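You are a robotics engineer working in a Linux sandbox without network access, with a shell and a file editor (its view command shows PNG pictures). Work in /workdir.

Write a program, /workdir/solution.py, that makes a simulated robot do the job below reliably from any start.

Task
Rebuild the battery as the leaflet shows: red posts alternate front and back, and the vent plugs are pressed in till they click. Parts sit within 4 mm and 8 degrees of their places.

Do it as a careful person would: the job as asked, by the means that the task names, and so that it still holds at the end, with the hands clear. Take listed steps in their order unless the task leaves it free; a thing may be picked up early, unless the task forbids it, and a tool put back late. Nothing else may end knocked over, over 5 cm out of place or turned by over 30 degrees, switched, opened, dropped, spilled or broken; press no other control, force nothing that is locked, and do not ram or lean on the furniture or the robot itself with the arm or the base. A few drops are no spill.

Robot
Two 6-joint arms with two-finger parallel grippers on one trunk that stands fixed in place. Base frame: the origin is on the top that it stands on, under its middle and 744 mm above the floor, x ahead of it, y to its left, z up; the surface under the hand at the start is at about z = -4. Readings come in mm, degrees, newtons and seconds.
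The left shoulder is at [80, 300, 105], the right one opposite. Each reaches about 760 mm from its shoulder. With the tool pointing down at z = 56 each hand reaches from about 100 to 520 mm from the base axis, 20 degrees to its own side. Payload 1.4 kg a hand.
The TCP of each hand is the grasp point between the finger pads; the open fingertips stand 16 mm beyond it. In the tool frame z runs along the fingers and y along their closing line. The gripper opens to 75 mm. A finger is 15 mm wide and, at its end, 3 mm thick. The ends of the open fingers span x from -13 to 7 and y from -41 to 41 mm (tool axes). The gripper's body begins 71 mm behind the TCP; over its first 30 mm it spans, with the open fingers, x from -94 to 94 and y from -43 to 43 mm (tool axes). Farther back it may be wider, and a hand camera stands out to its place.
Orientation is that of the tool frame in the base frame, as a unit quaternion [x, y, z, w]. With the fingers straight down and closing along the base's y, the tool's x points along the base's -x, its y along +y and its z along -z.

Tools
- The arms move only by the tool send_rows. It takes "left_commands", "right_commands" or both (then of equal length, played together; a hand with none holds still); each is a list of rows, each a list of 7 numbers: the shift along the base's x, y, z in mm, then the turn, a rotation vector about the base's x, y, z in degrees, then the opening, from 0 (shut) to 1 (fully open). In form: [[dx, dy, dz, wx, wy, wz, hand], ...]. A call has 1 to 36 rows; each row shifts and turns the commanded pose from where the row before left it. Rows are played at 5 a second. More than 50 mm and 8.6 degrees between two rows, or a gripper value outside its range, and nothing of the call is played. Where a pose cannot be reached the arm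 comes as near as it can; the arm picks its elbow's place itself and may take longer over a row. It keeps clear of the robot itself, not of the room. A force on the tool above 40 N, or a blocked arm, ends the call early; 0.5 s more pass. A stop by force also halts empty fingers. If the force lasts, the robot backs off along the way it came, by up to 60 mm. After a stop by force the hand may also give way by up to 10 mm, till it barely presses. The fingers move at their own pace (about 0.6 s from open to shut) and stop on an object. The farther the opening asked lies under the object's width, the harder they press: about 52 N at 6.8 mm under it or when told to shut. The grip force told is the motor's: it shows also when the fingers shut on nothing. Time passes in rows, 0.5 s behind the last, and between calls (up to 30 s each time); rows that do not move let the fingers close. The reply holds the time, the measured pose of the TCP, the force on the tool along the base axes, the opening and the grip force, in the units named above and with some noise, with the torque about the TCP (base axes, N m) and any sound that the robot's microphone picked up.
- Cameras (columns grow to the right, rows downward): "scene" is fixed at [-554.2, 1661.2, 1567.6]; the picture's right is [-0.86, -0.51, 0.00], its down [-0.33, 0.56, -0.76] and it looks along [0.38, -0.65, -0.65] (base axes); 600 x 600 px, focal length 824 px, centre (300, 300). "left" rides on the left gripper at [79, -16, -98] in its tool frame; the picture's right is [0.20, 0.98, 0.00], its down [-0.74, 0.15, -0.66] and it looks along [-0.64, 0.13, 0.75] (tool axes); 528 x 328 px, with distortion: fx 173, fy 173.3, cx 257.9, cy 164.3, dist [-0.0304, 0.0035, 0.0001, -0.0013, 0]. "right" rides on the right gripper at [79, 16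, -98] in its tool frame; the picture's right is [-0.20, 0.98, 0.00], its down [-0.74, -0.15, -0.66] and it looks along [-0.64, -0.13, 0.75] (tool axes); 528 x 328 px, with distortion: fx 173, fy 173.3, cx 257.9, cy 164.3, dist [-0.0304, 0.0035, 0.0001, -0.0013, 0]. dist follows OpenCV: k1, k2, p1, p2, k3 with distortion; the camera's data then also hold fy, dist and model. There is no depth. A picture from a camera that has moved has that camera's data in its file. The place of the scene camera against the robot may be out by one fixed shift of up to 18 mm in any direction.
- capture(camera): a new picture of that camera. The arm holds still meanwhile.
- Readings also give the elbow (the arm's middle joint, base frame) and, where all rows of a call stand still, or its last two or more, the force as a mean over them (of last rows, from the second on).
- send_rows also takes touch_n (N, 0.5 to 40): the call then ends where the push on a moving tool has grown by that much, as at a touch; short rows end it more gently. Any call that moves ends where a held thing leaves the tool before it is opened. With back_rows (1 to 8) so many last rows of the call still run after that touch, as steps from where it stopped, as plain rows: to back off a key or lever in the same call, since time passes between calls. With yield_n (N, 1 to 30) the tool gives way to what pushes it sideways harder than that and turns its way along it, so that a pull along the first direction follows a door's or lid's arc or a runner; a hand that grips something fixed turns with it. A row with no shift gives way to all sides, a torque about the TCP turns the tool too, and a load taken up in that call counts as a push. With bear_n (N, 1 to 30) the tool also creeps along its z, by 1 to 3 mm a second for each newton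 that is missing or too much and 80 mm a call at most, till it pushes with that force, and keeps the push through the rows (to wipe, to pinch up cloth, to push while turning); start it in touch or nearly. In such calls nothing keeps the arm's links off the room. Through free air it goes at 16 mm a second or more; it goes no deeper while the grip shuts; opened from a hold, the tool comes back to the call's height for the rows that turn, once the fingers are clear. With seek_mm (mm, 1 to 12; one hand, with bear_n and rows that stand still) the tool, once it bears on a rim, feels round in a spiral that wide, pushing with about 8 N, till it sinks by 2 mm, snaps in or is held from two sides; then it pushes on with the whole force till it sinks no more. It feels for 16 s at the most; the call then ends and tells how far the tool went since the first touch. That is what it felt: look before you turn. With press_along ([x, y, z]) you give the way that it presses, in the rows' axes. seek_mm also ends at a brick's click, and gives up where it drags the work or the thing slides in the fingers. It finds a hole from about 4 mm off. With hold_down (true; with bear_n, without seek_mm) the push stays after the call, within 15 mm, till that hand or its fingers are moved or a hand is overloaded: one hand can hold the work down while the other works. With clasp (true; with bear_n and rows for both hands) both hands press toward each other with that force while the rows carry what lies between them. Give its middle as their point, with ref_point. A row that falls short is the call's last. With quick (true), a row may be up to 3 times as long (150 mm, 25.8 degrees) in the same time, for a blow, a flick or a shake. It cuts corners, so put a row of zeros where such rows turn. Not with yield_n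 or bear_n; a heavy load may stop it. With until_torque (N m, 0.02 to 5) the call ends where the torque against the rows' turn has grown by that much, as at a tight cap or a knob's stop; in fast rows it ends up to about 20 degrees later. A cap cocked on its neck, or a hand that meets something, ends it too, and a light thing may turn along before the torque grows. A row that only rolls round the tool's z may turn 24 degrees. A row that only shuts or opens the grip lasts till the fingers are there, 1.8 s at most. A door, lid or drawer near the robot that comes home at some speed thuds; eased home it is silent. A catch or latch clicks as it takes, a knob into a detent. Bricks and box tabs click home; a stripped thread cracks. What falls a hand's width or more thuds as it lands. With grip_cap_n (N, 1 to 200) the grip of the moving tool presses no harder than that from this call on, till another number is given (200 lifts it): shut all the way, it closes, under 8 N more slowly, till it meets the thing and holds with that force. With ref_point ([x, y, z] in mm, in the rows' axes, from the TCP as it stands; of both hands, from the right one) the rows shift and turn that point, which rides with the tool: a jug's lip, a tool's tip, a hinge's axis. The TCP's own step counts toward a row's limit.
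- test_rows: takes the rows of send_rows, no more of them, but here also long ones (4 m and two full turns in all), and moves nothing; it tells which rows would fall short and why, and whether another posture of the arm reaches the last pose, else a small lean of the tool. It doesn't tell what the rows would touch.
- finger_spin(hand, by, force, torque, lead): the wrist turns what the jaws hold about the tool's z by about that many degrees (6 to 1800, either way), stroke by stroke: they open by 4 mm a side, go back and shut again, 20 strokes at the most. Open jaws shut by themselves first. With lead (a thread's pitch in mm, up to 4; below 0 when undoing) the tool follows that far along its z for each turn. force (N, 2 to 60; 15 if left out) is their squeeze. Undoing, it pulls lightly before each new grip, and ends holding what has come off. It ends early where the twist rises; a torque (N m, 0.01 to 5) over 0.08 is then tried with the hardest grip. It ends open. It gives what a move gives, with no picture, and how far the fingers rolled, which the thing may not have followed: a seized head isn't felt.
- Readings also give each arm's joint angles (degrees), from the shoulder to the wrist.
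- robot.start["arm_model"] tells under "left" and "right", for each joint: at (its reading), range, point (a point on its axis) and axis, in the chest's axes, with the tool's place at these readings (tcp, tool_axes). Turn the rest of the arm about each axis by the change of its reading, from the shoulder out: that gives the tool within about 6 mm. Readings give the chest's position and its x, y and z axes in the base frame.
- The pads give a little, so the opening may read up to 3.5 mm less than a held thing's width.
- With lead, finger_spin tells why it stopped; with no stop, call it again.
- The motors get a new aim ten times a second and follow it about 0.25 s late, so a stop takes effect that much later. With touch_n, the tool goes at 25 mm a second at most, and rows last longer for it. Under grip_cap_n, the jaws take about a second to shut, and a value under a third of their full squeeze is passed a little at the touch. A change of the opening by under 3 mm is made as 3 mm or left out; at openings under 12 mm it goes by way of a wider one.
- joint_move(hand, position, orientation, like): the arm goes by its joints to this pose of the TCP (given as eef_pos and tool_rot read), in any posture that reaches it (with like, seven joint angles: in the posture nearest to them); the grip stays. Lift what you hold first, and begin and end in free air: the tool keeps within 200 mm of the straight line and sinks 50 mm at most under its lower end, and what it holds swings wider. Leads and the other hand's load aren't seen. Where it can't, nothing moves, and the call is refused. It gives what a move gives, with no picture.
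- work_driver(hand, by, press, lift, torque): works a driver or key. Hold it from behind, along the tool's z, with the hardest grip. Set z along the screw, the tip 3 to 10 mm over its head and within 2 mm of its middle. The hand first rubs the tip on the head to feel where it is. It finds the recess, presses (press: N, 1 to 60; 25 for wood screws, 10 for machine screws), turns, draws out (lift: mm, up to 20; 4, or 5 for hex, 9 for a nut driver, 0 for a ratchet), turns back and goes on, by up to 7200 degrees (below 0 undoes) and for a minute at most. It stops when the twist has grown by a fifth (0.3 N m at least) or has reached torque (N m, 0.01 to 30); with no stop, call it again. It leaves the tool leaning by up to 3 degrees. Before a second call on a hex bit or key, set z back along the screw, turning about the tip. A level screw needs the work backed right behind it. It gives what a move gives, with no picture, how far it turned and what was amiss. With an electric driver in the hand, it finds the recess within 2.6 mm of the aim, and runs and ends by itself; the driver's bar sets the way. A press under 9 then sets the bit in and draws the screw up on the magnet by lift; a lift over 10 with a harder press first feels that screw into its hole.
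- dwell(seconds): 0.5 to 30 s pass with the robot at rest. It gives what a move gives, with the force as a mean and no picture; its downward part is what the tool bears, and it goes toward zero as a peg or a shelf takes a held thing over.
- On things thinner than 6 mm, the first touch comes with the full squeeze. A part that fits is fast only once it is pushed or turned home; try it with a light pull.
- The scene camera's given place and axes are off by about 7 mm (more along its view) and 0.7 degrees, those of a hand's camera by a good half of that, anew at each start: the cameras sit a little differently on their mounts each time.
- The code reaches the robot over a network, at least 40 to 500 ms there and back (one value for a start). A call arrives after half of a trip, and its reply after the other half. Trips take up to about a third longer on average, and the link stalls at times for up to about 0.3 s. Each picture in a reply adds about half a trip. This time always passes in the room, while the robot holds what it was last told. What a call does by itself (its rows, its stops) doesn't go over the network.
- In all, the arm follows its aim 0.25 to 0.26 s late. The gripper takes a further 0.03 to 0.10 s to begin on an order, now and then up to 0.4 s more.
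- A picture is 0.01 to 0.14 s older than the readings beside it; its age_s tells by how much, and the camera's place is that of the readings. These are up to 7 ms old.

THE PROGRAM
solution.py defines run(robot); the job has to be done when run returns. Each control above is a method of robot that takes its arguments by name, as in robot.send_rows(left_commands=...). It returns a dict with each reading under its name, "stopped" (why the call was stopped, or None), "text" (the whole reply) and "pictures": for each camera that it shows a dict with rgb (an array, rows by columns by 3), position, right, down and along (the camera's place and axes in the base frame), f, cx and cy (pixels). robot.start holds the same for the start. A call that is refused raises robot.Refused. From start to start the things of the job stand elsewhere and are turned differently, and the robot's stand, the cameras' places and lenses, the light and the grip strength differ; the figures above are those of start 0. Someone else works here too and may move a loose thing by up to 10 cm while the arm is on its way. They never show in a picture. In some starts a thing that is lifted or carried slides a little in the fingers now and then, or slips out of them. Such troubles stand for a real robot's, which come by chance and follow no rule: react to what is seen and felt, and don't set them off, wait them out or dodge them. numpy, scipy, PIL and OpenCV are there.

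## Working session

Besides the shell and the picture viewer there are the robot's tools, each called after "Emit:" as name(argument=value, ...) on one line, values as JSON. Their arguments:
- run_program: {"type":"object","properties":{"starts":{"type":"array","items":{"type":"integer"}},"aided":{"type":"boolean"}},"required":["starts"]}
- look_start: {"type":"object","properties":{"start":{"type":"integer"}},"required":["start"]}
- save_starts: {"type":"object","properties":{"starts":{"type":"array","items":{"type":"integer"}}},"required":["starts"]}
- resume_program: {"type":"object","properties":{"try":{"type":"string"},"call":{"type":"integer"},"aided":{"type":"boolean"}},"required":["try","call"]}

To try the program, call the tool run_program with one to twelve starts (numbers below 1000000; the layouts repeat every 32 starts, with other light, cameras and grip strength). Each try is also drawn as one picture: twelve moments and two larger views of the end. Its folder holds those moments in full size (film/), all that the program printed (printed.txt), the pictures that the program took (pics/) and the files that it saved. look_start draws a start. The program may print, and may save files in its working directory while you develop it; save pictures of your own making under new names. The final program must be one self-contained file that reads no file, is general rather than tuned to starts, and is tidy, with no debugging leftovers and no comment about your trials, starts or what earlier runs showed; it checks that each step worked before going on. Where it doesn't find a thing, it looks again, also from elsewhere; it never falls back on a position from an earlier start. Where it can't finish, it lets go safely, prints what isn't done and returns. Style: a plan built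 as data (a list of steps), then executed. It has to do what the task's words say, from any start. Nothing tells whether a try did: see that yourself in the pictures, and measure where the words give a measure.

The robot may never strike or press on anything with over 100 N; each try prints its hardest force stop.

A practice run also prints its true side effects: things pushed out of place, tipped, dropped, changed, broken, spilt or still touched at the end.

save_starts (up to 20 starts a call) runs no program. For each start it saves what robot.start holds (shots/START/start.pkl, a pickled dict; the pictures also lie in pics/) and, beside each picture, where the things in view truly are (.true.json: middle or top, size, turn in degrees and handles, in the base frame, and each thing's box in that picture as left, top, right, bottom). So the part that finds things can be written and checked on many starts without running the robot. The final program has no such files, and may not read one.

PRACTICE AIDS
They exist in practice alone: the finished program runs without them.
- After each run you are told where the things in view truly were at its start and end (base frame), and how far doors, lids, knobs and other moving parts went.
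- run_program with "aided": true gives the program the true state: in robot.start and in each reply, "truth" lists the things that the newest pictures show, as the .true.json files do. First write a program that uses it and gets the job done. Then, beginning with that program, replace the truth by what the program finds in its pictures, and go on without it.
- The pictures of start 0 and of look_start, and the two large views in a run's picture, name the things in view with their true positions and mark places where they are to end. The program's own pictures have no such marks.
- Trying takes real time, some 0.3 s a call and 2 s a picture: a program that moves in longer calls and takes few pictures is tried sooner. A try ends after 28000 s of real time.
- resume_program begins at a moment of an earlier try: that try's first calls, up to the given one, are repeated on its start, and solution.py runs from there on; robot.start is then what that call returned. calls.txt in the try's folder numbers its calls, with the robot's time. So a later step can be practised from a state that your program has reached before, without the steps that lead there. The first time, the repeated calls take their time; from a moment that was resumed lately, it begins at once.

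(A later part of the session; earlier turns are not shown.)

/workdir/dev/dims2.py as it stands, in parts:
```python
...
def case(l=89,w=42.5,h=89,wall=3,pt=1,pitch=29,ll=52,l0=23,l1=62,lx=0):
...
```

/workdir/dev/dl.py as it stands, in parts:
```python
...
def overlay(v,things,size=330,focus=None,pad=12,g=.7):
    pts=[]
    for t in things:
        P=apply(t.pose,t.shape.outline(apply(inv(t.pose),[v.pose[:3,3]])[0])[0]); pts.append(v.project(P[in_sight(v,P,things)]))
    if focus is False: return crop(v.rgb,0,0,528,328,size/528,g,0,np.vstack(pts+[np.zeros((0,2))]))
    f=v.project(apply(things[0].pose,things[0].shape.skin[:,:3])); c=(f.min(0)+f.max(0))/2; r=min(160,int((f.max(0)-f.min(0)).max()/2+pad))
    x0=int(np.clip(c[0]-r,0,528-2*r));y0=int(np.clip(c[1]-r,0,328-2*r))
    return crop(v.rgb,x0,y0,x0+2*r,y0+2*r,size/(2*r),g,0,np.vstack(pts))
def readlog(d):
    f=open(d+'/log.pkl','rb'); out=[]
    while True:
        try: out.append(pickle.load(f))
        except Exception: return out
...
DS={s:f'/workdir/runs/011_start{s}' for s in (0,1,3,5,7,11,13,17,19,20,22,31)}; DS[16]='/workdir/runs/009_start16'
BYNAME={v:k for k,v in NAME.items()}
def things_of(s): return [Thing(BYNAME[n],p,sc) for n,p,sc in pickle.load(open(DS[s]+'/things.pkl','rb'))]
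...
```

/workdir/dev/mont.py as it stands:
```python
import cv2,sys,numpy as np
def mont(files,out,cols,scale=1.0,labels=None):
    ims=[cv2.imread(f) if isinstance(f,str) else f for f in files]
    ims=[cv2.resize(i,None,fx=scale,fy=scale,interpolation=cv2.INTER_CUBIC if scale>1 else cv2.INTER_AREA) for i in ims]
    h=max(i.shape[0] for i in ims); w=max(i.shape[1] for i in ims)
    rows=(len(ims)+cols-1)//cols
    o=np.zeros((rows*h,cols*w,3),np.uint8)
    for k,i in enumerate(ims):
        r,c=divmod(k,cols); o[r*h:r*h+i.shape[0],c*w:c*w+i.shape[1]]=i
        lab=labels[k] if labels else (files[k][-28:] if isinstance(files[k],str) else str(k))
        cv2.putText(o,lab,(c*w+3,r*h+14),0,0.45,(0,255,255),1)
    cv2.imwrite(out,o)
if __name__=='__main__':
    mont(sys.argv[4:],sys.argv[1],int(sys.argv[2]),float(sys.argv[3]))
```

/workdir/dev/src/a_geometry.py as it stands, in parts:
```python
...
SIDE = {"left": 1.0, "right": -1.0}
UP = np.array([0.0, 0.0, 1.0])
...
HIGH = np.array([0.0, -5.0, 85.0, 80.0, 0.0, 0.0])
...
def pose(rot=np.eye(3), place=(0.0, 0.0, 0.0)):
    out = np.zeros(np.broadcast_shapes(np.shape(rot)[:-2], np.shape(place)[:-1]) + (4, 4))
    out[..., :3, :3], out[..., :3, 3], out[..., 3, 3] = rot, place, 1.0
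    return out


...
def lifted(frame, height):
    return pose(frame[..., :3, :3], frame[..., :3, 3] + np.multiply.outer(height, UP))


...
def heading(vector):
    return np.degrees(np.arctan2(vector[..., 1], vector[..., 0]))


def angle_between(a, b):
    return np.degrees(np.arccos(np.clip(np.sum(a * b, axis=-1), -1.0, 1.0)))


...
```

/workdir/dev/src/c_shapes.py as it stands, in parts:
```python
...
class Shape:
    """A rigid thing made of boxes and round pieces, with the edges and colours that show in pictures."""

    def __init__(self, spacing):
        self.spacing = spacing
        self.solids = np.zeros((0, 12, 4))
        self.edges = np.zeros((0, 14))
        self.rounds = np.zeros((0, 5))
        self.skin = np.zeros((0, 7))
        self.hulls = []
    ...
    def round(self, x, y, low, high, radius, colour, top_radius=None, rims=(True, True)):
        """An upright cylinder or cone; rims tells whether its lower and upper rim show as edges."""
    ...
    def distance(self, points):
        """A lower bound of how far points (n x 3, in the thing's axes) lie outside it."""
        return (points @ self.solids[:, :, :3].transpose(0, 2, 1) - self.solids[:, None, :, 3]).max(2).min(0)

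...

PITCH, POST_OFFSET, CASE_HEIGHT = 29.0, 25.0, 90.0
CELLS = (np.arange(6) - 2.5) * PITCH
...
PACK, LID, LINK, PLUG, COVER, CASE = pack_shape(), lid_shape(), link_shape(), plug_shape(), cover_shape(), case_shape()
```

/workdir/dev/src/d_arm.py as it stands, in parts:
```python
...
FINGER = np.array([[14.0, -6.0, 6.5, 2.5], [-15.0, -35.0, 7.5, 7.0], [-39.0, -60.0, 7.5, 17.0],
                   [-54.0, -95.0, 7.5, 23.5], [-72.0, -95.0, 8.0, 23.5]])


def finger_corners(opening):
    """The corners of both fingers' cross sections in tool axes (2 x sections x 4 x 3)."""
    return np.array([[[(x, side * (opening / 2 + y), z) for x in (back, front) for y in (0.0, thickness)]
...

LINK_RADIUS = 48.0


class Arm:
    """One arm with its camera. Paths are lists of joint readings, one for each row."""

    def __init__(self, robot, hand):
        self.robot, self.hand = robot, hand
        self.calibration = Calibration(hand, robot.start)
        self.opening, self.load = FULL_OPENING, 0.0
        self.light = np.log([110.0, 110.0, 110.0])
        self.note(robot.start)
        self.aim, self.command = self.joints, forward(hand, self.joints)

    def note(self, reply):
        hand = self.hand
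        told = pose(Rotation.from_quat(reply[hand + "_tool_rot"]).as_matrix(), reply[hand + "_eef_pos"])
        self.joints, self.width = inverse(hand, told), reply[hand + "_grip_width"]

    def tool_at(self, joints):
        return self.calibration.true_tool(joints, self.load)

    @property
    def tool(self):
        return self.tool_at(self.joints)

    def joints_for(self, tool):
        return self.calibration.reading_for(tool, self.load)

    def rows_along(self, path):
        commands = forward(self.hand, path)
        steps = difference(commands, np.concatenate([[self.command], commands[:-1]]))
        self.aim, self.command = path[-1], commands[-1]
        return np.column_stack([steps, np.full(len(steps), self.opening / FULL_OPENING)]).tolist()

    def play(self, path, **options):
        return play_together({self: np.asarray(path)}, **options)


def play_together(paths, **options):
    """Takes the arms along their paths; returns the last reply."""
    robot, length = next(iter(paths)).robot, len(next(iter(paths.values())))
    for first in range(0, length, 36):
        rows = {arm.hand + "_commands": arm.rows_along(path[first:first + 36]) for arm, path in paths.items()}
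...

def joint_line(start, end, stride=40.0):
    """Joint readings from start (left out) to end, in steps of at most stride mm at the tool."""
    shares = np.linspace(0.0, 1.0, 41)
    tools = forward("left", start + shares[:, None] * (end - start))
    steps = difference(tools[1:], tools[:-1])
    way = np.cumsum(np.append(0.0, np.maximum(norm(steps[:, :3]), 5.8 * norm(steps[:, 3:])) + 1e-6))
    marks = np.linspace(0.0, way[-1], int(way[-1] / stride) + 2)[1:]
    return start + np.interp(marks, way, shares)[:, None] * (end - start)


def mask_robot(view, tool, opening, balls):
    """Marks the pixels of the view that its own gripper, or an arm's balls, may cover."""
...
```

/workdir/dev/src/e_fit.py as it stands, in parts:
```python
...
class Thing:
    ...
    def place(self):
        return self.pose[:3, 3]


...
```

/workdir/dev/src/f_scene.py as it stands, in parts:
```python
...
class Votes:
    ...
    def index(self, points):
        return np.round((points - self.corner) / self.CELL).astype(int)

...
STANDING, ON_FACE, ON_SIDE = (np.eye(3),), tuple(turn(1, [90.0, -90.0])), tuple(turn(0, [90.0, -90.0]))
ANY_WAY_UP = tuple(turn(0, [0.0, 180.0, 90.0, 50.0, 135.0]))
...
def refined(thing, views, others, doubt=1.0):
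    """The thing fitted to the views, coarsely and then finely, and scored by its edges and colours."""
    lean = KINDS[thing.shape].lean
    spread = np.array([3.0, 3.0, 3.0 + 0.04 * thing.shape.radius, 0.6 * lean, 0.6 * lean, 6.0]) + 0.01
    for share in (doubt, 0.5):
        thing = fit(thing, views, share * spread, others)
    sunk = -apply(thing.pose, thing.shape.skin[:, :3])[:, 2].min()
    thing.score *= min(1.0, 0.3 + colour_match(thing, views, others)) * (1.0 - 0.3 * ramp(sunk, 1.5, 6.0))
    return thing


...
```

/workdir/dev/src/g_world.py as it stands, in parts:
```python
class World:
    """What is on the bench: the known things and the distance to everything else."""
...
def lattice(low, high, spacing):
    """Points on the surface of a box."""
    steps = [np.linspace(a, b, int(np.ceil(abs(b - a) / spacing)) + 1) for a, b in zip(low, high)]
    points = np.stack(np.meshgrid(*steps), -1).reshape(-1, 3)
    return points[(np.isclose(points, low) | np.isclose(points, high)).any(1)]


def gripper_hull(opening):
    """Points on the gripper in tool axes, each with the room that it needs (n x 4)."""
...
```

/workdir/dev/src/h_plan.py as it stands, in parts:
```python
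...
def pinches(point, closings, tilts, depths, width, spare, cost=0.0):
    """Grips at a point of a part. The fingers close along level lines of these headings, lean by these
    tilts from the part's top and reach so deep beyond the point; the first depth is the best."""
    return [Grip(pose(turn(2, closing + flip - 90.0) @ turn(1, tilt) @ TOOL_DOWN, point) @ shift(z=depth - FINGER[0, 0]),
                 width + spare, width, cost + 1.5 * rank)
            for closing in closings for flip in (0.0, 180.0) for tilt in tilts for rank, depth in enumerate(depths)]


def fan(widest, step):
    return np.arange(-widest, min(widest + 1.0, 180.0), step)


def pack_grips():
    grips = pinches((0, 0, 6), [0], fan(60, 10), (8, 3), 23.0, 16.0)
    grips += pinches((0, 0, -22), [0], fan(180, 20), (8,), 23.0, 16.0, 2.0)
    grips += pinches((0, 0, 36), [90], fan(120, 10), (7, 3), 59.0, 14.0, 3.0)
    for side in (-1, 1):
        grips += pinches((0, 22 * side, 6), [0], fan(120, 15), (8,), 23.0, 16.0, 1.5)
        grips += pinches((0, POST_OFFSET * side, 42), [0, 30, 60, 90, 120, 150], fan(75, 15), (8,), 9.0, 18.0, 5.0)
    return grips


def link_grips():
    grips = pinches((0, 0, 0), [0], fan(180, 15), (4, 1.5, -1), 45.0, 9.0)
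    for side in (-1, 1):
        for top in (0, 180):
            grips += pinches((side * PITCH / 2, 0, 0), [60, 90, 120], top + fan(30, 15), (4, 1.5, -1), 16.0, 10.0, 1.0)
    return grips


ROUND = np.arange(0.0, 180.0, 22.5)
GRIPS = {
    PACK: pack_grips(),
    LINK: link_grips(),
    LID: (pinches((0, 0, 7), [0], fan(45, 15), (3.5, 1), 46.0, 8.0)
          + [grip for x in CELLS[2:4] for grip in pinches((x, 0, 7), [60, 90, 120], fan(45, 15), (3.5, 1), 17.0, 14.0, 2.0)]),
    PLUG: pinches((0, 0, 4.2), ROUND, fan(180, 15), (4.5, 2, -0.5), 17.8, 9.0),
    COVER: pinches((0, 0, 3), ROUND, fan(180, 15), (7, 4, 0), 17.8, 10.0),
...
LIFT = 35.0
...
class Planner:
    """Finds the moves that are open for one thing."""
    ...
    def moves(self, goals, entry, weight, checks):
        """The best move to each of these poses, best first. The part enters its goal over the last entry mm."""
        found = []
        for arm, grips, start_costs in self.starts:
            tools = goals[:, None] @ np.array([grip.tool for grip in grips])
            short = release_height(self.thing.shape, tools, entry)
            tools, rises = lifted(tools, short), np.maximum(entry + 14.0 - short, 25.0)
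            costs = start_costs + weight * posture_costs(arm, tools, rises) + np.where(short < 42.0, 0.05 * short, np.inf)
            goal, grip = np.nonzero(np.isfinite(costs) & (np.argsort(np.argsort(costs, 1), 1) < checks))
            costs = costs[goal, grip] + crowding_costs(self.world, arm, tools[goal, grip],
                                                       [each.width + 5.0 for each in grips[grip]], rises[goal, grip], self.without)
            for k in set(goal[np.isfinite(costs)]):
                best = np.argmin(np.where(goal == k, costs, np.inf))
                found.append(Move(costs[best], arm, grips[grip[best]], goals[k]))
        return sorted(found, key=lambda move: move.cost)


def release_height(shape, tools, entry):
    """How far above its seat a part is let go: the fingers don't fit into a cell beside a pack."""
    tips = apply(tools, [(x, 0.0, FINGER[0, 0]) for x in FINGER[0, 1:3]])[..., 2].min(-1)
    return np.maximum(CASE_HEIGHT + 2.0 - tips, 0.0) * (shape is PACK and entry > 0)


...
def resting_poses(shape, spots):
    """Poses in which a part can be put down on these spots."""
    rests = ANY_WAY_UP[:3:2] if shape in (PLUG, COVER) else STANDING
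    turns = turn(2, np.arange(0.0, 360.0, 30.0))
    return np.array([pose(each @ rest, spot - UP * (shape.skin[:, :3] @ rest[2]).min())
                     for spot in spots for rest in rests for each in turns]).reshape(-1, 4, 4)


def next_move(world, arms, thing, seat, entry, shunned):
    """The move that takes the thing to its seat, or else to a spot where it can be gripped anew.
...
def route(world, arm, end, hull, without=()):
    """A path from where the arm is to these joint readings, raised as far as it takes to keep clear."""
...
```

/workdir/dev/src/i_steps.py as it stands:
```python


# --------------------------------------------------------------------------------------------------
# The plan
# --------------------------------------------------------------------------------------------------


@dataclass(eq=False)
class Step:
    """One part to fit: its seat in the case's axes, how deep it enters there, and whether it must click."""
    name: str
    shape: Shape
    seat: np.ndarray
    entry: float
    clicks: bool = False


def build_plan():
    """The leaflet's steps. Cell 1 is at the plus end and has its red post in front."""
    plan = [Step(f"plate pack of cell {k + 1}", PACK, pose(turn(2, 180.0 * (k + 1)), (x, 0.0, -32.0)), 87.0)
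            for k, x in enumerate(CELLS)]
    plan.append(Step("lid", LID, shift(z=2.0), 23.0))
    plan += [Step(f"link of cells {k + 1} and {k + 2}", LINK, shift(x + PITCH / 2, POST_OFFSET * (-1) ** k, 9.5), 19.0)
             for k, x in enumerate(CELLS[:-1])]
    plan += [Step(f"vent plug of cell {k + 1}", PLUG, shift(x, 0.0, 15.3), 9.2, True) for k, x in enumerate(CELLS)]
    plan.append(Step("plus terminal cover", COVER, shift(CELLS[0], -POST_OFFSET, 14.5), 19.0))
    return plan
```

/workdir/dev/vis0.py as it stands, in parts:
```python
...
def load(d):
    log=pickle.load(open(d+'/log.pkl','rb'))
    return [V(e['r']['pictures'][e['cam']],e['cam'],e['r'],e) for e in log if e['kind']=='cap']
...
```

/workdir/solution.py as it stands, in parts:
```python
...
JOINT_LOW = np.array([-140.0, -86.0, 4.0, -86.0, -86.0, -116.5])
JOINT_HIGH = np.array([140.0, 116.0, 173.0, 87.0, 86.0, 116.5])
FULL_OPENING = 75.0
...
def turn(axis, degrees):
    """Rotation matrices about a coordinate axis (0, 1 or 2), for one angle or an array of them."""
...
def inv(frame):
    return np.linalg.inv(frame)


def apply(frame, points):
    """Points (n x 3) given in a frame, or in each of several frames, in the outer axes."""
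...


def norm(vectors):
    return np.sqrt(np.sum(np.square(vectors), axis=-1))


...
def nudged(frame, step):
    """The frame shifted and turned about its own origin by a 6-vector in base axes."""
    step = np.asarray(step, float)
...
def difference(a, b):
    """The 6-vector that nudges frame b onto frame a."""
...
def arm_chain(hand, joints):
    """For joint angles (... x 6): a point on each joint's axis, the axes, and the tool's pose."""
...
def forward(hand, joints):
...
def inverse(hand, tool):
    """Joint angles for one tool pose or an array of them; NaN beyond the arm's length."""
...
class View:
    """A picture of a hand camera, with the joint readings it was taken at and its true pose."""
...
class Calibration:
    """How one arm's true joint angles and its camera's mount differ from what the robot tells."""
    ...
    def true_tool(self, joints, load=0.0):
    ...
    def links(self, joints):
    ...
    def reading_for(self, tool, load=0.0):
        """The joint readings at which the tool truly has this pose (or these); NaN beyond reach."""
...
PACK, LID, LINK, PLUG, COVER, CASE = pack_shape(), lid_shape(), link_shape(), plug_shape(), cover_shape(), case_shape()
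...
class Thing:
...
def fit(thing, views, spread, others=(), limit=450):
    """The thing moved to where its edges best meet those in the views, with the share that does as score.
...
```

```bash
cd /workdir/dev; ls src; cat > q8.py <<'E'
from dl import *
for s in DS: 
    c=things_of(s)[0]; print(s,c.place.round(1),round(c.score,2),heading(c.pose[:3,0]).round(1),end=' | ')
class FR:
    def __init__(s,d): s.start=readlog(d)[0][2]
for s in (1,5,7,11,13,19,22,31):
  Ps,err,G=pickle.load(open(DS[s]+'/cal.pkl','rb')); r=FR(DS[s]); arms=[Arm(r,h) for h in SIDE]
  for a in arms: a.calibration.errors=err[a.hand]
  th=[t for t in things_of(s) if t.score>.45]; t=[t for t in th if t.shape is PACK and t.pose[2,2]<.6][0]; th=[o for o in th if o.shape is not PACK]
  W=World(th,np.load(DS[s]+'/H.npy')); P=Planner(W,arms,t)
  print('\n',s,t.place.round(),'x',t.pose[:3,0].round(2),'z',t.pose[:3,2].round(2))
  for a,g,c in P.starts: print('  ',a.hand,[(int(x.width),int(angle_between(x.tool[:3,2],-UP)),int(k)) for x,k in zip(g,c)])
E
python q8.py
```

```text
a_geometry.py
b_camera.py
c_shapes.py
d_arm.py
e_fit.py
f_scene.py
g_world.py
h_plan.py
i_steps.py
0 [301.  209.3  90.6] 0.59 -95.2 | 1 [377.3 252.   90.5] 0.64 -104.5 | 3 [278.1 204.2  91.4] 0.5 -88.0 | 5 [277.4  79.8  90.7] 0.64 -78.9 | 7 [ 274.9 -247.    92. ] 0.53 -89.1 | 11 [372.1 230.9  90.5] 0.64 -103.3 | 13 [361.7 285.5  90.5] 0.62 -99.2 | 17 [293.9 449.4  91.7] 0.57 -92.0 | 19 [375.7 341.2  90.8] 0.61 -104.1 | 20 [337.3 257.1  90.9] 0.58 -98.9 | 22 [ 285.1 -127.1   90.5] 0.66 -95.5 | 31 [317.6 192.8  90.8] 0.53 -90.9 | 16 [276.2 -84.6  90.5] 0.65 -83.0 | 
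 1 [563. 646.  26.] x [-0.13 -0.26  0.96] z [0.28 0.92 0.28]

 5 [424. 289.  12.] x [-0.03 -0.04 -1.  ] z [ 0.99  0.14 -0.03]
   left [(59, 119, 6)]

 7 [477. -47.  21.] x [ 0.17  0.01 -0.99] z [ 0.99 -0.03  0.17]
   left [(59, 119, 8), (59, 119, 7)]
   right [(59, 119, 8), (59, 119, 7), (59, 110, 6)]

 11 [564. 625.  28.] x [-0.11 -0.3   0.95] z [0.21 0.92 0.32]

 13 [492. 365.  12.] x [ 0.04 -0.02 -1.  ] z [-0.67 -0.74 -0.01]
   left [(59, 100, 7)]

 19 [460. 748.  23.] x [ 0.08  0.15 -0.99] z [0.27 0.95 0.17]

 22 [348.   7.  12.] x [ 0.02 -0.06  1.  ] z [-0.35 -0.93 -0.05]
   left [(59, 100, 4), (59, 100, 4), (59, 110, 5), (59, 119, 6)]

 31 [358. 614.  29.] x [ 0.12  0.33 -0.94] z [0.01 0.94 0.33]
   left [(59, 119, 10), (59, 110, 9), (59, 100, 8), (59, 90, 7)]
```

```bash
cd /workdir/dev; python - <<'E'
s=open('src/d_arm.py').read()
a=s.index("LINK_RADIUS = 48.0"); b=s.index("def joint_line")
s=s[:a].rstrip()+'''


class Arm:
    """One arm with its camera. Paths are lists of the joint readings wanted, one for each row."""

    def __init__(self, robot, hand):
        self.robot, self.hand = robot, hand
        self.calibration = Calibration(hand, robot.start)
        self.opening, self.load, self.bias = FULL_OPENING, 0.0, np.zeros(6)
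        self.light = np.log([110.0, 110.0, 110.0])
        self.note(robot.start)
        self.aim, self.command, self.adrift = self.joints, forward(hand, self.joints), False

    def note(self, reply):
        hand = self.hand
        told = pose(Rotation.from_quat(reply[hand + "_tool_rot"]).as_matrix(), reply[hand + "_eef_pos"])
        self.joints, self.width = inverse(hand, told), reply[hand + "_grip_width"]
        self.clicked = "click" in reply.get("text", "").lower()
        if reply.get("stopped"):
            self.aim, self.command, self.adrift = self.joints, told, True

    def tool_at(self, joints):
        return self.calibration.true_tool(joints, self.load)

    @property
    def tool(self):
        return self.tool_at(self.joints)

    @property
    def target(self):
        return self.tool_at(self.aim)

    def joints_for(self, tool):
        return self.calibration.reading_for(tool, self.load)

    def leaning(self, joints, force, point=(0.0, 0.0, 0.0)):
        """How far beyond these readings the soft joints must be sent to exert a force at a point of the tool."""
        points, axes, tool = arm_chain(self.hand, joints)
        return 0.001 * np.sum(np.cross(axes, apply(tool, [point]) - points) * force, -1) / STIFFNESS

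    def rows_along(self, path):
        commands = forward(self.hand, np.clip(path + self.bias, JOINT_LOW - 2.0, JOINT_HIGH + 2.0))
        steps = difference(commands, np.concatenate([[self.command], commands[:-1]]))
        self.aim, self.command = path[-1], commands[-1]
        return np.column_stack([steps, np.full(len(steps), np.clip(self.opening / FULL_OPENING, 0, 1))]).tolist()

    def play(self, path):
        return play_together({self: np.asarray(path)})

    def line(self, tool, stride):
        """The path straight to a pose, as far as the arm reaches, in steps of at most stride mm."""
        step = difference(tool, self.target)
        count = int(max(norm(step[:3]), 4.0 * norm(step[3:])) / stride) + 1
        path = np.vstack([self.aim, self.joints_for(nudged(self.target, np.outer(np.arange(1, count + 1) / count, step)))])
        path = path[np.logical_and.accumulate(np.abs(np.diff(path, axis=0, prepend=path[:1])).max(1) < 30.0)]
        return path[1:] if len(path) > 1 else path

    def creep(self, tool, stride):
        """Goes straight to a pose while a tremor keeps the joints' friction from bending the way."""
        path = self.line(tool, stride)
        path = np.vstack([path, path[-1:], path[-1:]])
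        return self.play(np.vstack([path + tremor(np.ones(len(path))), path[-1:]]))

    def settle(self, tool, tolerance):
        """Comes to rest at a pose in free air: a fading tremor, and what is still missed goes into the bias."""
        path = self.line(tool, 25.0)
        for _ in range(3):
            self.play(np.vstack([path, path[-1] + tremor(np.linspace(2.0, 0.6, 6)), path[-1]]))
            path, miss = path[-1:], difference(self.target, self.tool)
            trace('   settle', miss, self.aim - self.joints)  #DEV
            if max(norm(miss[:3] * [1, 1, 0.6]), 0.8 * norm(miss[3:])) < tolerance:
                break
            self.bias = np.clip(self.bias + 0.8 * (self.aim - self.joints), -4.0, 4.0)

    def grip(self, opening):
        self.opening = opening
        self.play([self.aim] * 2)

    def regain_command(self):
        """After a stop the robot's own aim is unknown; a move to a full pose sets it anew."""
        if self.adrift:
            self.adrift, self.aim, self.command = False, self.joints, forward(self.hand, self.joints)
            self.note(self.robot.joint_move(hand=self.hand, position=self.command[:3, 3].tolist(),
                                            orientation=Rotation.from_matrix(self.command[:3, :3]).as_quat().tolist()))


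def tremor(sizes):
    """Joint offsets that alternate from row to row, in units of the play that friction leaves."""
    return np.outer((-1.0) ** np.arange(len(sizes)) * sizes, DEAD_BAND * [1, 1, -1, 1, 1, 1])


def play_together(paths):
    """Takes the arms along their paths; tells whether that went without a stop."""
    robot, length = next(iter(paths)).robot, max(map(len, paths.values()))
    paths = {arm: path[np.minimum(np.arange(length), len(path) - 1)] for arm, path in paths.items()}
    for first in range(0, length, 36):
        reply = robot.send_rows(**{arm.hand + "_commands": arm.rows_along(path[first:first + 36]) for arm, path in paths.items()})
        for arm in paths:
            arm.note(reply)
        if reply["stopped"]:
            trace('STOP', reply["stopped"])  #DEV
            return False
    return True


'''+s[b:]
s=s.replace("""[-72.0, -95.0, 8.0, 23.5]])
""","""[-72.0, -95.0, 8.0, 23.5]])
LINK_RADIUS = 48.0
DEAD_BAND = np.array([0.35, 0.65, 0.55, 0.5, 0.45, 0.35])   # degrees by which friction holds a joint back
STIFFNESS = np.array([1.4, 1.8, 1.4, 0.17, 0.17, 0.17])     # N m for each degree that a joint lags
""")
open('src/d_arm.py','w').write(s)

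s=open('src/h_plan.py').read()
s=s.replace("""    grips += pinches((0, 0, 36), [90], fan(120, 10), (7, 3), 59.0, 14.0, 3.0)
""","""    grips += pinches((0, 0, 33), [90], fan(130, 10), (8, 4), 59.0, 14.0, 3.0)
    grips += pinches((0, 0, 46), [90], fan(150, 10), (8, 4), 59.0, 12.0, 5.0)
""")
s=s.replace("""ROUND = np.arange""","""def unhindered(shape, grips):
    \"\"\"The grips in which the part itself is not in the gripper's way.\"\"\"
    hulls = {width: gripper_hull(width + 1.0) for width in {grip.width for grip in grips}}
    return [grip for grip in grips for hull in [hulls[grip.width]]
            if (shape.distance(apply(grip.tool, hull[:, :3])) > np.maximum(hull[:, 3] - 6.0, 0.0)).all()]


ROUND = np.arange""")
s=s.replace("    PACK: pack_grips(),\n    LINK: link_grips(),","    PACK: unhindered(PACK, pack_grips()),\n    LINK: unhindered(LINK, link_grips()),")
a=s.index("    LID: (pinches"); b=s.index("    PLUG: pinches")
s=s[:a]+"    LID: unhindered(LID, lid_grips()),\n"+s[b:]
s=s.replace("def link_grips():","""def lid_grips():
    grips = pinches((0, 0, 7), [0], fan(45, 15), (3.5, 1), 46.0, 8.0)
    for x in CELLS[2:4]:
        grips += pinches((x, 0, 7), [60, 75, 90, 105, 120], fan(45, 15), (3.5, 1), 17.0, 14.0, 2.0)
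    return grips


def link_grips():""")
s=s.replace("""            short = release_height(self.thing.shape, tools, entry)
""","""            short = release_height(self.thing.shape, inv(goals)[:, None] @ tools, entry)
""")
s=s.replace("def release_height(shape, tools, entry):","def release_height(shape, grips, entry):").replace("tips = apply(tools, [(x","tips = apply(grips, [(x").replace("np.maximum(CASE_HEIGHT + 2.0 - tips, 0.0)","np.maximum(PACK_DEPTH + 2.5 - tips, 0.0)")
s=s.replace("rests = ANY_WAY_UP[:3:2] if shape in (PLUG, COVER) else STANDING","rests = STANDING + {PACK: ON_FACE, LID: (), LINK: ANY_WAY_UP[1:2] + ON_SIDE}.get(shape, ANY_WAY_UP[1:3])")
open('src/h_plan.py','w').write(s)
s=open('src/c_shapes.py').read().replace("PITCH, POST_OFFSET, CASE_HEIGHT = 29.0, 25.0, 90.0","PITCH, POST_OFFSET, CASE_HEIGHT, PACK_DEPTH = 29.0, 25.0, 90.0, 32.0"); open('src/c_shapes.py','w').write(s)
s=open('src/f_scene.py').read().replace("""0.6 * lean, 0.6 * lean, 6.0]) + 0.01
""","""0.6 * lean, 0.6 * lean, 6.0])
    if thing.shape is CASE:
        spread[2:5] = 0.01
"""); open('src/f_scene.py','w').write(s)
s=open('src/i_steps.py').read().replace("(x, 0.0, -32.0)","(x, 0.0, -PACK_DEPTH)"); open('src/i_steps.py','w').write(s)
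E
cat > harness.py <<'E'


import pickle, time, os, sys
np.set_printoptions(precision=1, suppress=True, linewidth=220, floatmode='fixed')
NAME={PACK:'pack',LID:'lid',LINK:'link',PLUG:'plug',COVER:'cover',CASE:'case'}; BYNAME={v:k for k,v in NAME.items()}
LOG=[None]
def trace(*a):
    L=LOG[0]
    with open('trace.txt','a') as f: print('%d/%d t%.0f'%(L.n,L.pics,L.clock),*[('%.2f'%x if isinstance(x,float) else x) for x in a],file=f)
class Logged:
    def __init__(s, robot):
        s.r=robot; s.start=robot.start; s.Refused=robot.Refused; s.f=open('log.pkl','wb'); s.n=0; s.pics=0; s.put('start',{},robot.start); s.clock=0; LOG[0]=s; s.truth=[]
    def put(s,name,kw,r):
        r=dict(r); r['pictures']={c:{k:v for k,v in p.items() if k!='rgb'} for c,p in r.get('pictures',{}).items()}
        pickle.dump((name,kw,r),s.f); s.f.flush()
    def __getattr__(s,name):
        def call(**kw):
            r=getattr(s.r,name)(**kw); s.n+=1; s.pics+=name=='capture'; s.put(name,kw,r); s.clock=r.get('clock',s.clock); s.last=r; s.truth=r.get('truth') or s.truth
            for line in r.get('text','').splitlines():
                if any(w in line.lower() for w in ('sound','heard','click','thud','short','microph')): trace('TEXT',line[:200])
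            return r
        return call
def snap(tag,view,things):
    L=LOG[0]
    with open('snaps.pkl','ab') as f: pickle.dump((tag,L.pics,view.pose,view.focal,view.centre,view.distortion,np.packbits(view.clear),[(NAME[t.shape],t.pose,t.score) for t in things]),f)
E
cat > x1.py <<'E'

PARK = np.array([75.0, 0.0, 80.0, 80.0, 0.0, 0.0])
def run(robot):
    robot=Logged(robot); arms=[Arm(robot,h) for h in SIDE]; d='/workdir/runs/009_start16'
    Ps,err,G=pickle.load(open(d+'/cal.pkl','rb'))
    for a in arms: a.calibration.errors=err[a.hand]
    th=[Thing(BYNAME[n],p,sc) for n,p,sc in pickle.load(open(d+'/things.pkl','rb'))]; th[0].pose[2,3]=90
    W=World(th,np.load(d+'/H.npy')); case=th[0]; loose=th[1:]; base=case; base_seat=np.eye(4)
    def look(arm):
        v=View(arm.hand,robot.capture(camera=arm.hand)['pictures'][arm.hand],arm.calibration,arm.load)
        if v.light is None: v.light=arm.light
        arm.light=v.light; mask_robot(v,arm.tool_at(v.joints),arm.width,np.vstack([a.calibration.links(a.joints) for a in arms])); return v
    def tr(t):
        c=[x for x in robot.truth if norm(apply(inv(G),[x['centre']])[0]-t.place)<14] if robot.truth else []
        for x in c: trace('   truth',x['name'],apply(inv(G@case.pose),[x['centre']])[0],x['yaw'],x['tilt'],'mine',apply(inv(case.pose),[t.place])[0])
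    park=lambda a: PARK*[SIDE[a.hand],1,1,1,1,1]
    play_together({a:np.vstack([joint_line(a.aim,HIGH),joint_line(HIGH,park(a))]) for a in arms}); cur=None
    for st in build_plan():
        seat=case.pose@st.seat; t=sorted([t for t in loose if t.shape is st.shape],key=lambda t:norm(t.place-case.place))[0]; loose.remove(t)
        if t.shape in (PLUG,COVER): t.pose=pose(place=t.place)
        if t.shape is LINK: t.pose=pose(turn(2,heading(t.pose[:3,0])),t.place)
        others=[o for o in th if o is not t]; fin=False
        while not fin:
            m,fin=next_move(W,arms,t,seat,st.entry,()); arm=m.arm; entry=st.entry*fin
            trace('==',st.name,arm.hand,m.grip.width,m.cost,fin)
            if cur is not None and cur is not arm: cur.play(route(W,cur,park(cur),gripper_hull(cur.opening)))
            cur=arm; arm.opening=m.grip.opening
            arm.play(route(W,arm,arm.joints_for(lifted(t.pose@m.grip.tool,LIFT)),gripper_hull(arm.opening)))
            v=look(arm); f=fit(t,[v],[3,3,1,1.5,1.5,4],others); trace(' look',f.score,difference(f.pose,t.pose)); snap('look',v,[f]); tr(f)
            if t.shape in (PLUG,COVER): f.pose=pose(place=f.place)
            t.pose=f.pose; g=t.pose@m.grip.tool
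            arm.settle(lifted(g,18),1.2); arm.creep(g,6); trace(' at grasp',difference(arm.tool,g))
            arm.grip(0); trace(' width',arm.width,difference(arm.tool,g),robot.last[arm.hand+'_grip_force'])
            held=inv(m.grip.tool); arm.play(arm.line(lifted(g,LIFT),12))
            trace(' lifted',arm.aim-arm.joints,robot.last[arm.hand+'_wrist_force'],robot.last[arm.hand+'_wrist_torque'])
            hull=np.vstack([gripper_hull(m.grip.width),np.column_stack([apply(held,lattice(t.shape.low,t.shape.high,25)),[3]*len(lattice(t.shape.low,t.shape.high,25))])])
            goal=m.goal
            arm.play(route(W,arm,arm.joints_for(lifted(goal@inv(held),entry+14)),hull,[t]))
            for k in range(2):
                v=look(arm); T=arm.tool_at(v.joints); sp=np.kron(np.eye(2),T[:3,:3])@np.diag([2.5,1,2.5,3,4,4])*(1,.4)[k]
                f=fit(Thing(t.shape,T@held),[v],sp); trace(' held',f.score,difference(inv(T)@f.pose,held)); held=inv(T)@f.pose; tr(f); b=base
                if fin:
                    b=fit(base,[v],[2.5,2.5,1.5,.7,.7,1],[f]+[o for o in others if o is not base]); trace(' base',b.score,difference(b.pose,base.pose)); goal=b.pose@inv(base_seat)@inv(case.pose)@m.goal
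                snap('hover',v,[f,b]); trace(' offset',difference(f.pose,lifted(goal,entry)))
                arm.settle(lifted(goal@inv(held),entry+7),.7)
            g=goal@inv(held); short=release_height(t.shape,inv(held),entry)
            if entry-short>12:
                arm.creep(lifted(g,entry-8),3); trace(' entered',difference(arm.tool,arm.target))
            arm.creep(lifted(g,short-1),8 if t.shape is PACK else 3); trace(' down',short,difference(arm.tool,arm.target),robot.last[arm.hand+'_wrist_force'])
            if st.clicks or t.shape is COVER:
                q=arm.aim
                for F in (6,12,18,24,30):
                    ok=arm.play([q+arm.leaning(q,-F*UP,held[:3,3])*s for s in (.9,1,1)]); trace(' press',F,difference(arm.tool,g),robot.last[arm.hand+'_wrist_force'],arm.clicked)
                    if arm.clicked or not ok: break
                if ok: arm.play(joint_line(arm.aim,q,15))
            arm.grip(m.grip.width+5); arm.bias*=0; arm.play(arm.line(lifted(g,max(entry+14,short+25)),12)); arm.regain_command()
            t.pose=goal; v=look(arm); f=fit(t,[v],[1.5,1.5,3,1.5,1.5,1.5],others); trace(' after',f.score,difference(f.pose,goal)); tr(f); snap('after',v,[f]); t.pose=m.goal
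            if t.shape is LID and fin: base,base_seat=t,inv(case.pose)@m.goal
    cur.play(route(W,cur,park(cur),gripper_hull(cur.opening)))
E
cat src/*.py harness.py x1.py > ../solution.py; python -c "
import time;t=time.time();exec(open('/workdir/solution.py').read());print(time.time()-t,{NAME[k]:len(v) for k,v in GRIPS.items()},len(gripper_hull(20)))"
```

```text
0.6541216373443604 {'pack': 560, 'link': 264, 'lid': 124, 'plug': 1152, 'cover': 1152} 270
```

Emit:
run_program(starts=[16], aided=true)

```text
start 16: the program crashed; ended at 253 s after 124 calls; force stops 0; side effects: none; picture: runs/012_start16/film.png
truly, at the start (base frame, mm): lead plate pack middle [415.0, 195.0, 49.0], turned 6.0 degrees; lead plate pack middle [141.0, 158.0, 49.0], turned -174.0 degrees; lead plate pack middle [292.0, 130.0, 57.0], turned -37.0 degrees; lead plate pack middle [382.0, -113.0, 49.0], turned 38.0 degrees; lead plate pack middle [118.0, -131.0, 49.0], turned 20.0 degrees; lead plate pack middle [469.0, 239.0, 49.0], turned 175.0 degrees; battery lid middle [434.0, -348.0, 20.0], turned -83.0 degrees; lead link middle [351.0, -4.0, 0.0], turned -30.0 degrees; lead link middle [450.0, -186.0, 0.0], turned 15.0 degrees; lead link middle [231.0, -260.0, 6.0], turned -6.0 degrees; lead link middle [169.0, -33.0, 0.0], turned -83.0 degrees; lead link middle [137.0, -350.0, 0.0], turned -167.0 degrees; vent plug middle [329.0, -261.0, 13.0], turned 97.0 degrees; vent plug middle [334.0, -300.0, 13.0], turned 97.0 degrees; vent plug middle [339.0, -340.0, 13.0], turned 97.0 degrees; vent plug middle [343.0, -380.0, 13.0], turned 97.0 degrees
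truly, at the end (base frame, mm): lead plate pack middle [142.0, -180.0, 6.0], turned -57.0 degrees; lead plate pack middle [288.0, -100.0, 109.0], turned 97.0 degrees; lead plate pack middle [273.0, -71.0, 55.0], turned -83.0 degrees; lead plate pack middle [267.0, -16.0, 55.0], turned -83.0 degrees; lead plate pack middle [270.0, -45.0, 55.0], turned 97.0 degrees; lead plate pack middle [449.0, -159.0, 8.0], turned -112.0 degrees; battery lid middle [434.0, -348.0, 20.0], turned -83.0 degrees; lead link middle [351.0, -4.0, 0.0], turned -30.0 degrees; lead link middle [449.0, -201.0, 0.0], turned 2.0 degrees; lead link middle [137.0, -350.0, 0.0], turned -167.0 degrees; plus terminal cover middle [192.0, -524.0, 5.0], turned 61.0 degrees; vent plug middle [329.0, -261.0, 13.0], turned 97.0 degrees; vent plug middle [334.0, -300.0, 13.0], turned 97.0 degrees; vent plug middle [339.0, -340.0, 13.0], turned 97.0 degrees; vent plug middle [343.0, -380.0, 13.0], turned 97.0 degrees; vent plug middle [348.0, -419.0, 13.0], turned 97.0 degrees
Traceback (most recent call last):
  File "solution.py", line 1571, in run
    arm.grip(m.grip.width+5); arm.bias*=0; arm.play(arm.line(lifted(g,max(entry+14,short+25)),12)); arm.regain_command()
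    ~~~~~~~~^^^^^^^^^^^^^^^^
  File "solution.py", line 752, in grip
    self.play([self.aim] * 2)
    ~~~~~~~~~^^^^^^^^^^^^^^^^
  File "solution.py", line 723, in play
    return play_together({self: np.asarray(path)})
  File "solution.py", line 772, in play_together
    reply = robot.send_rows(**{arm.hand + "_commands": arm.rows_along(path[first:first + 36]) for arm, path in paths.items()})
  File "solution.py", line 1508, in call
    r=getattr(s.r,name)(**kw); s.n+=1; s.pics+=name=='capture'; s.put(name,kw,r); s.clock=r.get('clock',s.clock); s.last=r; s.truth=r.get('truth') or s.truth
Refused: row 1 steps farther than a row can; nothing moved
```

```bash
cd /workdir/dev; cat > sn.py <<'E'
from dl import *
d=glob.glob('/workdir/runs/'+sys.argv[1])[0]; lo,hi=int(sys.argv[2]),int(sys.argv[3]); full=len(sys.argv)>4
f=open(d+'/snaps.pkl','rb'); ims=[];lab=[]
fs=sorted(glob.glob(d+'/pics/*.png'),key=lambda f:int(f.split('/')[-1].split('_')[0])); fs=[f for f in fs if '/000_' not in f]
while True:
    try: tag,n,P,fo,c,di,cl,th=pickle.load(f)
    except EOFError: break
    if not lo<=n<=hi: continue
    v=View.__new__(View); v.pose,v.focal,v.centre,v.distortion=P,fo,c,di; v.rgb=cv2.imread(fs[n-1])[...,::-1].copy(); v.clear=np.unpackbits(cl).reshape(328,528)
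    T=[Thing(BYNAME[a],b,s) for a,b,s in th]
    ims.append(overlay(v,T,600,False) if full else overlay(v,T,300,pad=22)); lab.append('%d %s '%(n,tag)+' '.join('%.2f'%t.score for t in T[:2]))
mont(ims,'/workdir/view/a.png',3 if full else 6,1,lab)
E
head -75 ../runs/012_start16/trace.txt | cut -c1-170; python sn.py 012_start16 1 12 full
```

```text
1/0 t4 == plate pack of cell 1 right 23.00 5.87 True
3/1 t12  look 0.79 [-0.7  0.7 -0.5 -0.1  0.3  0.4]
3/1 t12    truth lead plate pack [ 39.7 100.4 -35.0] 38.00 0 mine [ 39.1  99.7 -35.3]
4/1 t14    settle [-0.1  0.7 -1.0 -0.1  0.0  0.1] [ 0.2  0.1  0.0 -0.1 -0.1 -0.1]
5/1 t16  at grasp [ 1.4  0.6  3.3  0.4 -0.3 -0.0]
6/1 t17  width 23.90 [ 0.6  1.0  3.0  0.2 -0.1  0.0] 52.00
7/1 t19  lifted [ 0.2 -0.5 -1.5  0.7 -0.2 -0.0] [-7.1, -3.2, -6.8] [0.02, -0.05, -0.05]
9/2 t25  held 0.67 [ 2.8  0.4  1.8  1.4 -4.1 -0.2]
9/2 t25    truth lead plate pack [-72.5  -2.8  51.0] -83.00 1 mine [-72.5  -3.1  54.2]
9/2 t25  base 0.59 [-0.8 -1.7 -0.5 -0.0 -0.0  0.1]
9/2 t25  offset [-2.1  1.3 -0.3 -2.5 -2.6 -0.2]
10/2 t27    settle [-0.5  0.2  8.1  1.0 -0.1  0.2] [-0.2 -0.6 -1.0  0.7  0.6  0.3]
11/2 t30    settle [ 1.5  1.0  4.4  0.9 -0.9 -0.3] [-0.0 -0.7 -0.1 -0.5 -0.2 -0.3]
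12/2 t32    settle [ 0.0  2.0  3.1  0.5 -0.7  0.2] [ 0.3 -0.3 -0.3 -0.2 -0.3 -0.0]
13/3 t32  held 0.66 [ 0.1 -0.0  1.6 -0.2  1.4  0.1]
13/3 t32    truth lead plate pack [-69.4  -2.1  55.0] -83.00 3 mine [-68.5  -1.1  56.7]
13/3 t32  base 0.59 [-0.2 -2.4 -0.5  0.2  0.1  0.0]
13/3 t32  offset [-0.4 -1.8  2.0 -0.7  2.0 -0.0]
14/3 t35    settle [ 1.8  0.3 -0.8  0.0 -0.2 -0.3] [-0.1  0.1  0.0 -0.3 -0.2 -0.1]
15/3 t37    settle [ 1.0  1.2 -1.3  0.2 -0.1 -0.1] [-0.0  0.1  0.2 -0.5  0.0 -0.0]
16/3 t39    settle [ 0.8  0.7  0.0  0.0 -0.0  0.3] [-0.0  0.2 -0.2 -0.1  0.1  0.3]
17/3 t42  entered [ 1.3  0.0 -0.1 -0.1 -0.1 -0.0]
18/3 t44  down 33.94 [ 0.6  0.6  0.7  0.3 -0.2  0.1] [0.2, 0.3, -1.7]
21/4 t47  after 0.77 [ 0.8  1.9  2.5 -0.6  0.0  0.1]
21/4 t47    truth lead plate pack [-72.2   0.2 -29.0] -83.00 0 mine [-72.0   0.5 -29.8]
21/4 t47 == plate pack of cell 2 right 59.00 7.81 True
23/5 t50  look 0.74 [-1.1  1.0 -0.5  0.5  0.4  0.5]
23/5 t50    truth lead plate pack [  25.8 -163.8  -35.0] 20.00 0 mine [  25.1 -164.7  -35.6]
24/5 t53    settle [0.8 0.6 0.6 0.2 0.1 0.2] [-0.4  0.0 -0.1 -0.2  0.2  0.5]
25/5 t54  at grasp [-0.7 -1.1 -1.1 -0.3  0.1  0.1]
26/5 t56  width 58.30 [-0.4 -1.0 -0.6 -0.2 -0.1  0.1] 52.10
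27/5 t57  lifted [-0.2 -0.1 -1.8  0.3  0.1  0.1] [0.2, -1.8, -6.5] [0.04, -0.02, -0.02]
29/6 t61  held 0.76 [-1.9  0.8  0.3  0.9 -1.2  1.0]
29/6 t61    truth lead plate pack [-41.0  -8.6  60.0] 96.00 3 mine [-40.9  -7.3  59.4]
29/6 t61  base 0.59 [-0.8 -1.5  0.2 -0.4 -0.3 -0.1]
29/6 t61  offset [-6.4 -1.8  4.5 -0.6  1.3 -1.5]
30/6 t64    settle [ 3.0  1.5  5.0  1.0 -0.9 -0.2] [-0.2 -0.4 -0.6 -0.4  0.0  0.0]
31/6 t66    settle [ 0.0  0.4  5.1  0.5 -0.5  0.0] [ 0.0 -0.3 -0.8  0.4 -0.0 -0.0]
32/6 t68    settle [-0.3  2.5  3.3  0.8 -0.4  0.4] [ 0.2 -0.3 -0.4 -0.2  0.2  0.1]
33/7 t68  held 0.76 [-0.2 -0.0  0.3  0.2 -0.1  0.2]
33/7 t68    truth lead plate pack [-39.0  -0.8  59.0] 97.00 3 mine [-39.3  -0.8  58.5]
33/7 t68  base 0.58 [-1.3 -0.7  0.2  0.6  0.3 -0.0]
33/7 t68  offset [ 1.2 -3.9  2.8 -1.7 -0.2 -0.7]
34/7 t71    settle [-0.1  0.7  0.8  0.3 -0.1 -0.1] [ 0.0 -0.1  0.0 -0.2  0.1 -0.1]
35/7 t73    settle [ 0.4  0.4 -1.0  0.0 -0.1  0.1] [ 0.0  0.0  0.2 -0.3 -0.0  0.1]
36/7 t76    settle [ 0.4 -0.7 -0.2 -0.1  0.0 -0.1] [-0.1  0.0  0.0  0.0 -0.0  0.0]
37/7 t78  entered [ 0.9  0.6  0.8  0.1 -0.2 -0.1]
38/7 t81  down 11.30 [ 1.1  0.2  2.5  0.3 -0.2 -0.1] [-0.7, 0.3, -3.4]
41/8 t85  after 0.78 [-0.2 -0.5  2.9  0.4 -0.1  0.5]
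41/8 t85    truth lead plate pack [-43.3  -2.3 -29.0] 97.00 0 mine [-42.9  -1.7 -28.4]
41/8 t85 == plate pack of cell 3 right 23.00 5.69 True
43/9 t88  look 0.74 [-0.1  1.0  0.2 -0.3 -0.2  0.2]
43/9 t88    truth lead plate pack [-212.3   40.4  -27.0] -37.00 0 mine [-213.6   40.4  -26.6]
44/9 t91    settle [ 1.2 -0.0  3.1  0.1 -0.0 -0.2] [-0.1  0.2 -1.1  0.8 -0.0 -0.1]
45/9 t93    settle [-0.6  1.5  1.0  0.1 -0.2  0.0] [ 0.2  0.2 -0.5  0.2 -0.1 -0.1]
46/9 t95    settle [-0.2 -1.7 -0.1 -0.2 -0.0 -0.0] [-0.0 -0.3  0.4  0.0 -0.1  0.0]
47/9 t97  at grasp [-0.5 -0.7 -0.5 -0.4  0.3 -0.1]
48/9 t98  width 23.90 [ 0.1 -1.3 -0.7 -0.6 -0.1 -0.2] 52.00
49/9 t100  lifted [ 0.0  0.0 -1.7 -0.5  0.3  0.1] [-3.0, -6.7, -7.0] [0.04, -0.04, 0.01]
51/10 t103  held 0.73 [-2.7  0.6  0.4  0.8 -0.8  0.0]
51/10 t103    truth lead plate pack [-15.1  -2.7  63.0] -82.00 3 mine [-14.5   0.9  62.9]
51/10 t103  base 0.59 [-0.1 -0.2  0.9  0.1 -0.1  0.1]
51/10 t103  offset [ 0.9  0.2  7.0 -3.1  1.3  0.1]
52/10 t106    settle [ 2.2  2.1  6.8  1.7 -1.1  0.1] [-0.2 -1.0 -0.3 -0.7  0.3  0.2]
53/10 t108    settle [ 2.1  2.1  1.7  0.4 -0.7 -0.1] [ 0.1 -0.0 -0.3 -0.4 -0.3 -0.2]
54/10 t110    settle [ 0.5  1.8  0.6  0.2 -0.2  0.2] [ 0.1  0.1 -0.2 -0.2  0.0  0.0]
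55/11 t110  held 0.73 [-0.0  0.0  0.1 -0.1 -0.0  0.0]
55/11 t110    truth lead plate pack [-12.1  -3.1  63.0] -83.00 0 mine [-12.2  -0.7  62.2]
55/11 t110  base 0.59 [-1.0  0.2  0.0  0.2  0.1  0.4]
55/11 t110  offset [ 0.8 -2.7  7.1 -0.2  0.0 -0.5]
56/11 t113    settle [ 1.4 -0.3  0.5 -0.0 -0.1 -0.2] [-0.2  0.1 -0.2  0.0 -0.1  0.0]
57/11 t115    settle [-0.2 -0.1 -0.2  0.1 -0.0  0.1] [-0.0 -0.1  0.2 -0.1  0.1  0.1]
58/11 t118  entered [ 1.9  0.1  1.1 -0.2 -0.1 -0.2]
59/11 t120  down 38.56 [ 1.1  0.5  3.8  0.1 -0.5 -0.2] [0.8, 1.8, -3.2]
62/12 t123  after 0.82 [ 0.4  0.3  1.5 -0.2 -0.2 -0.2]
```

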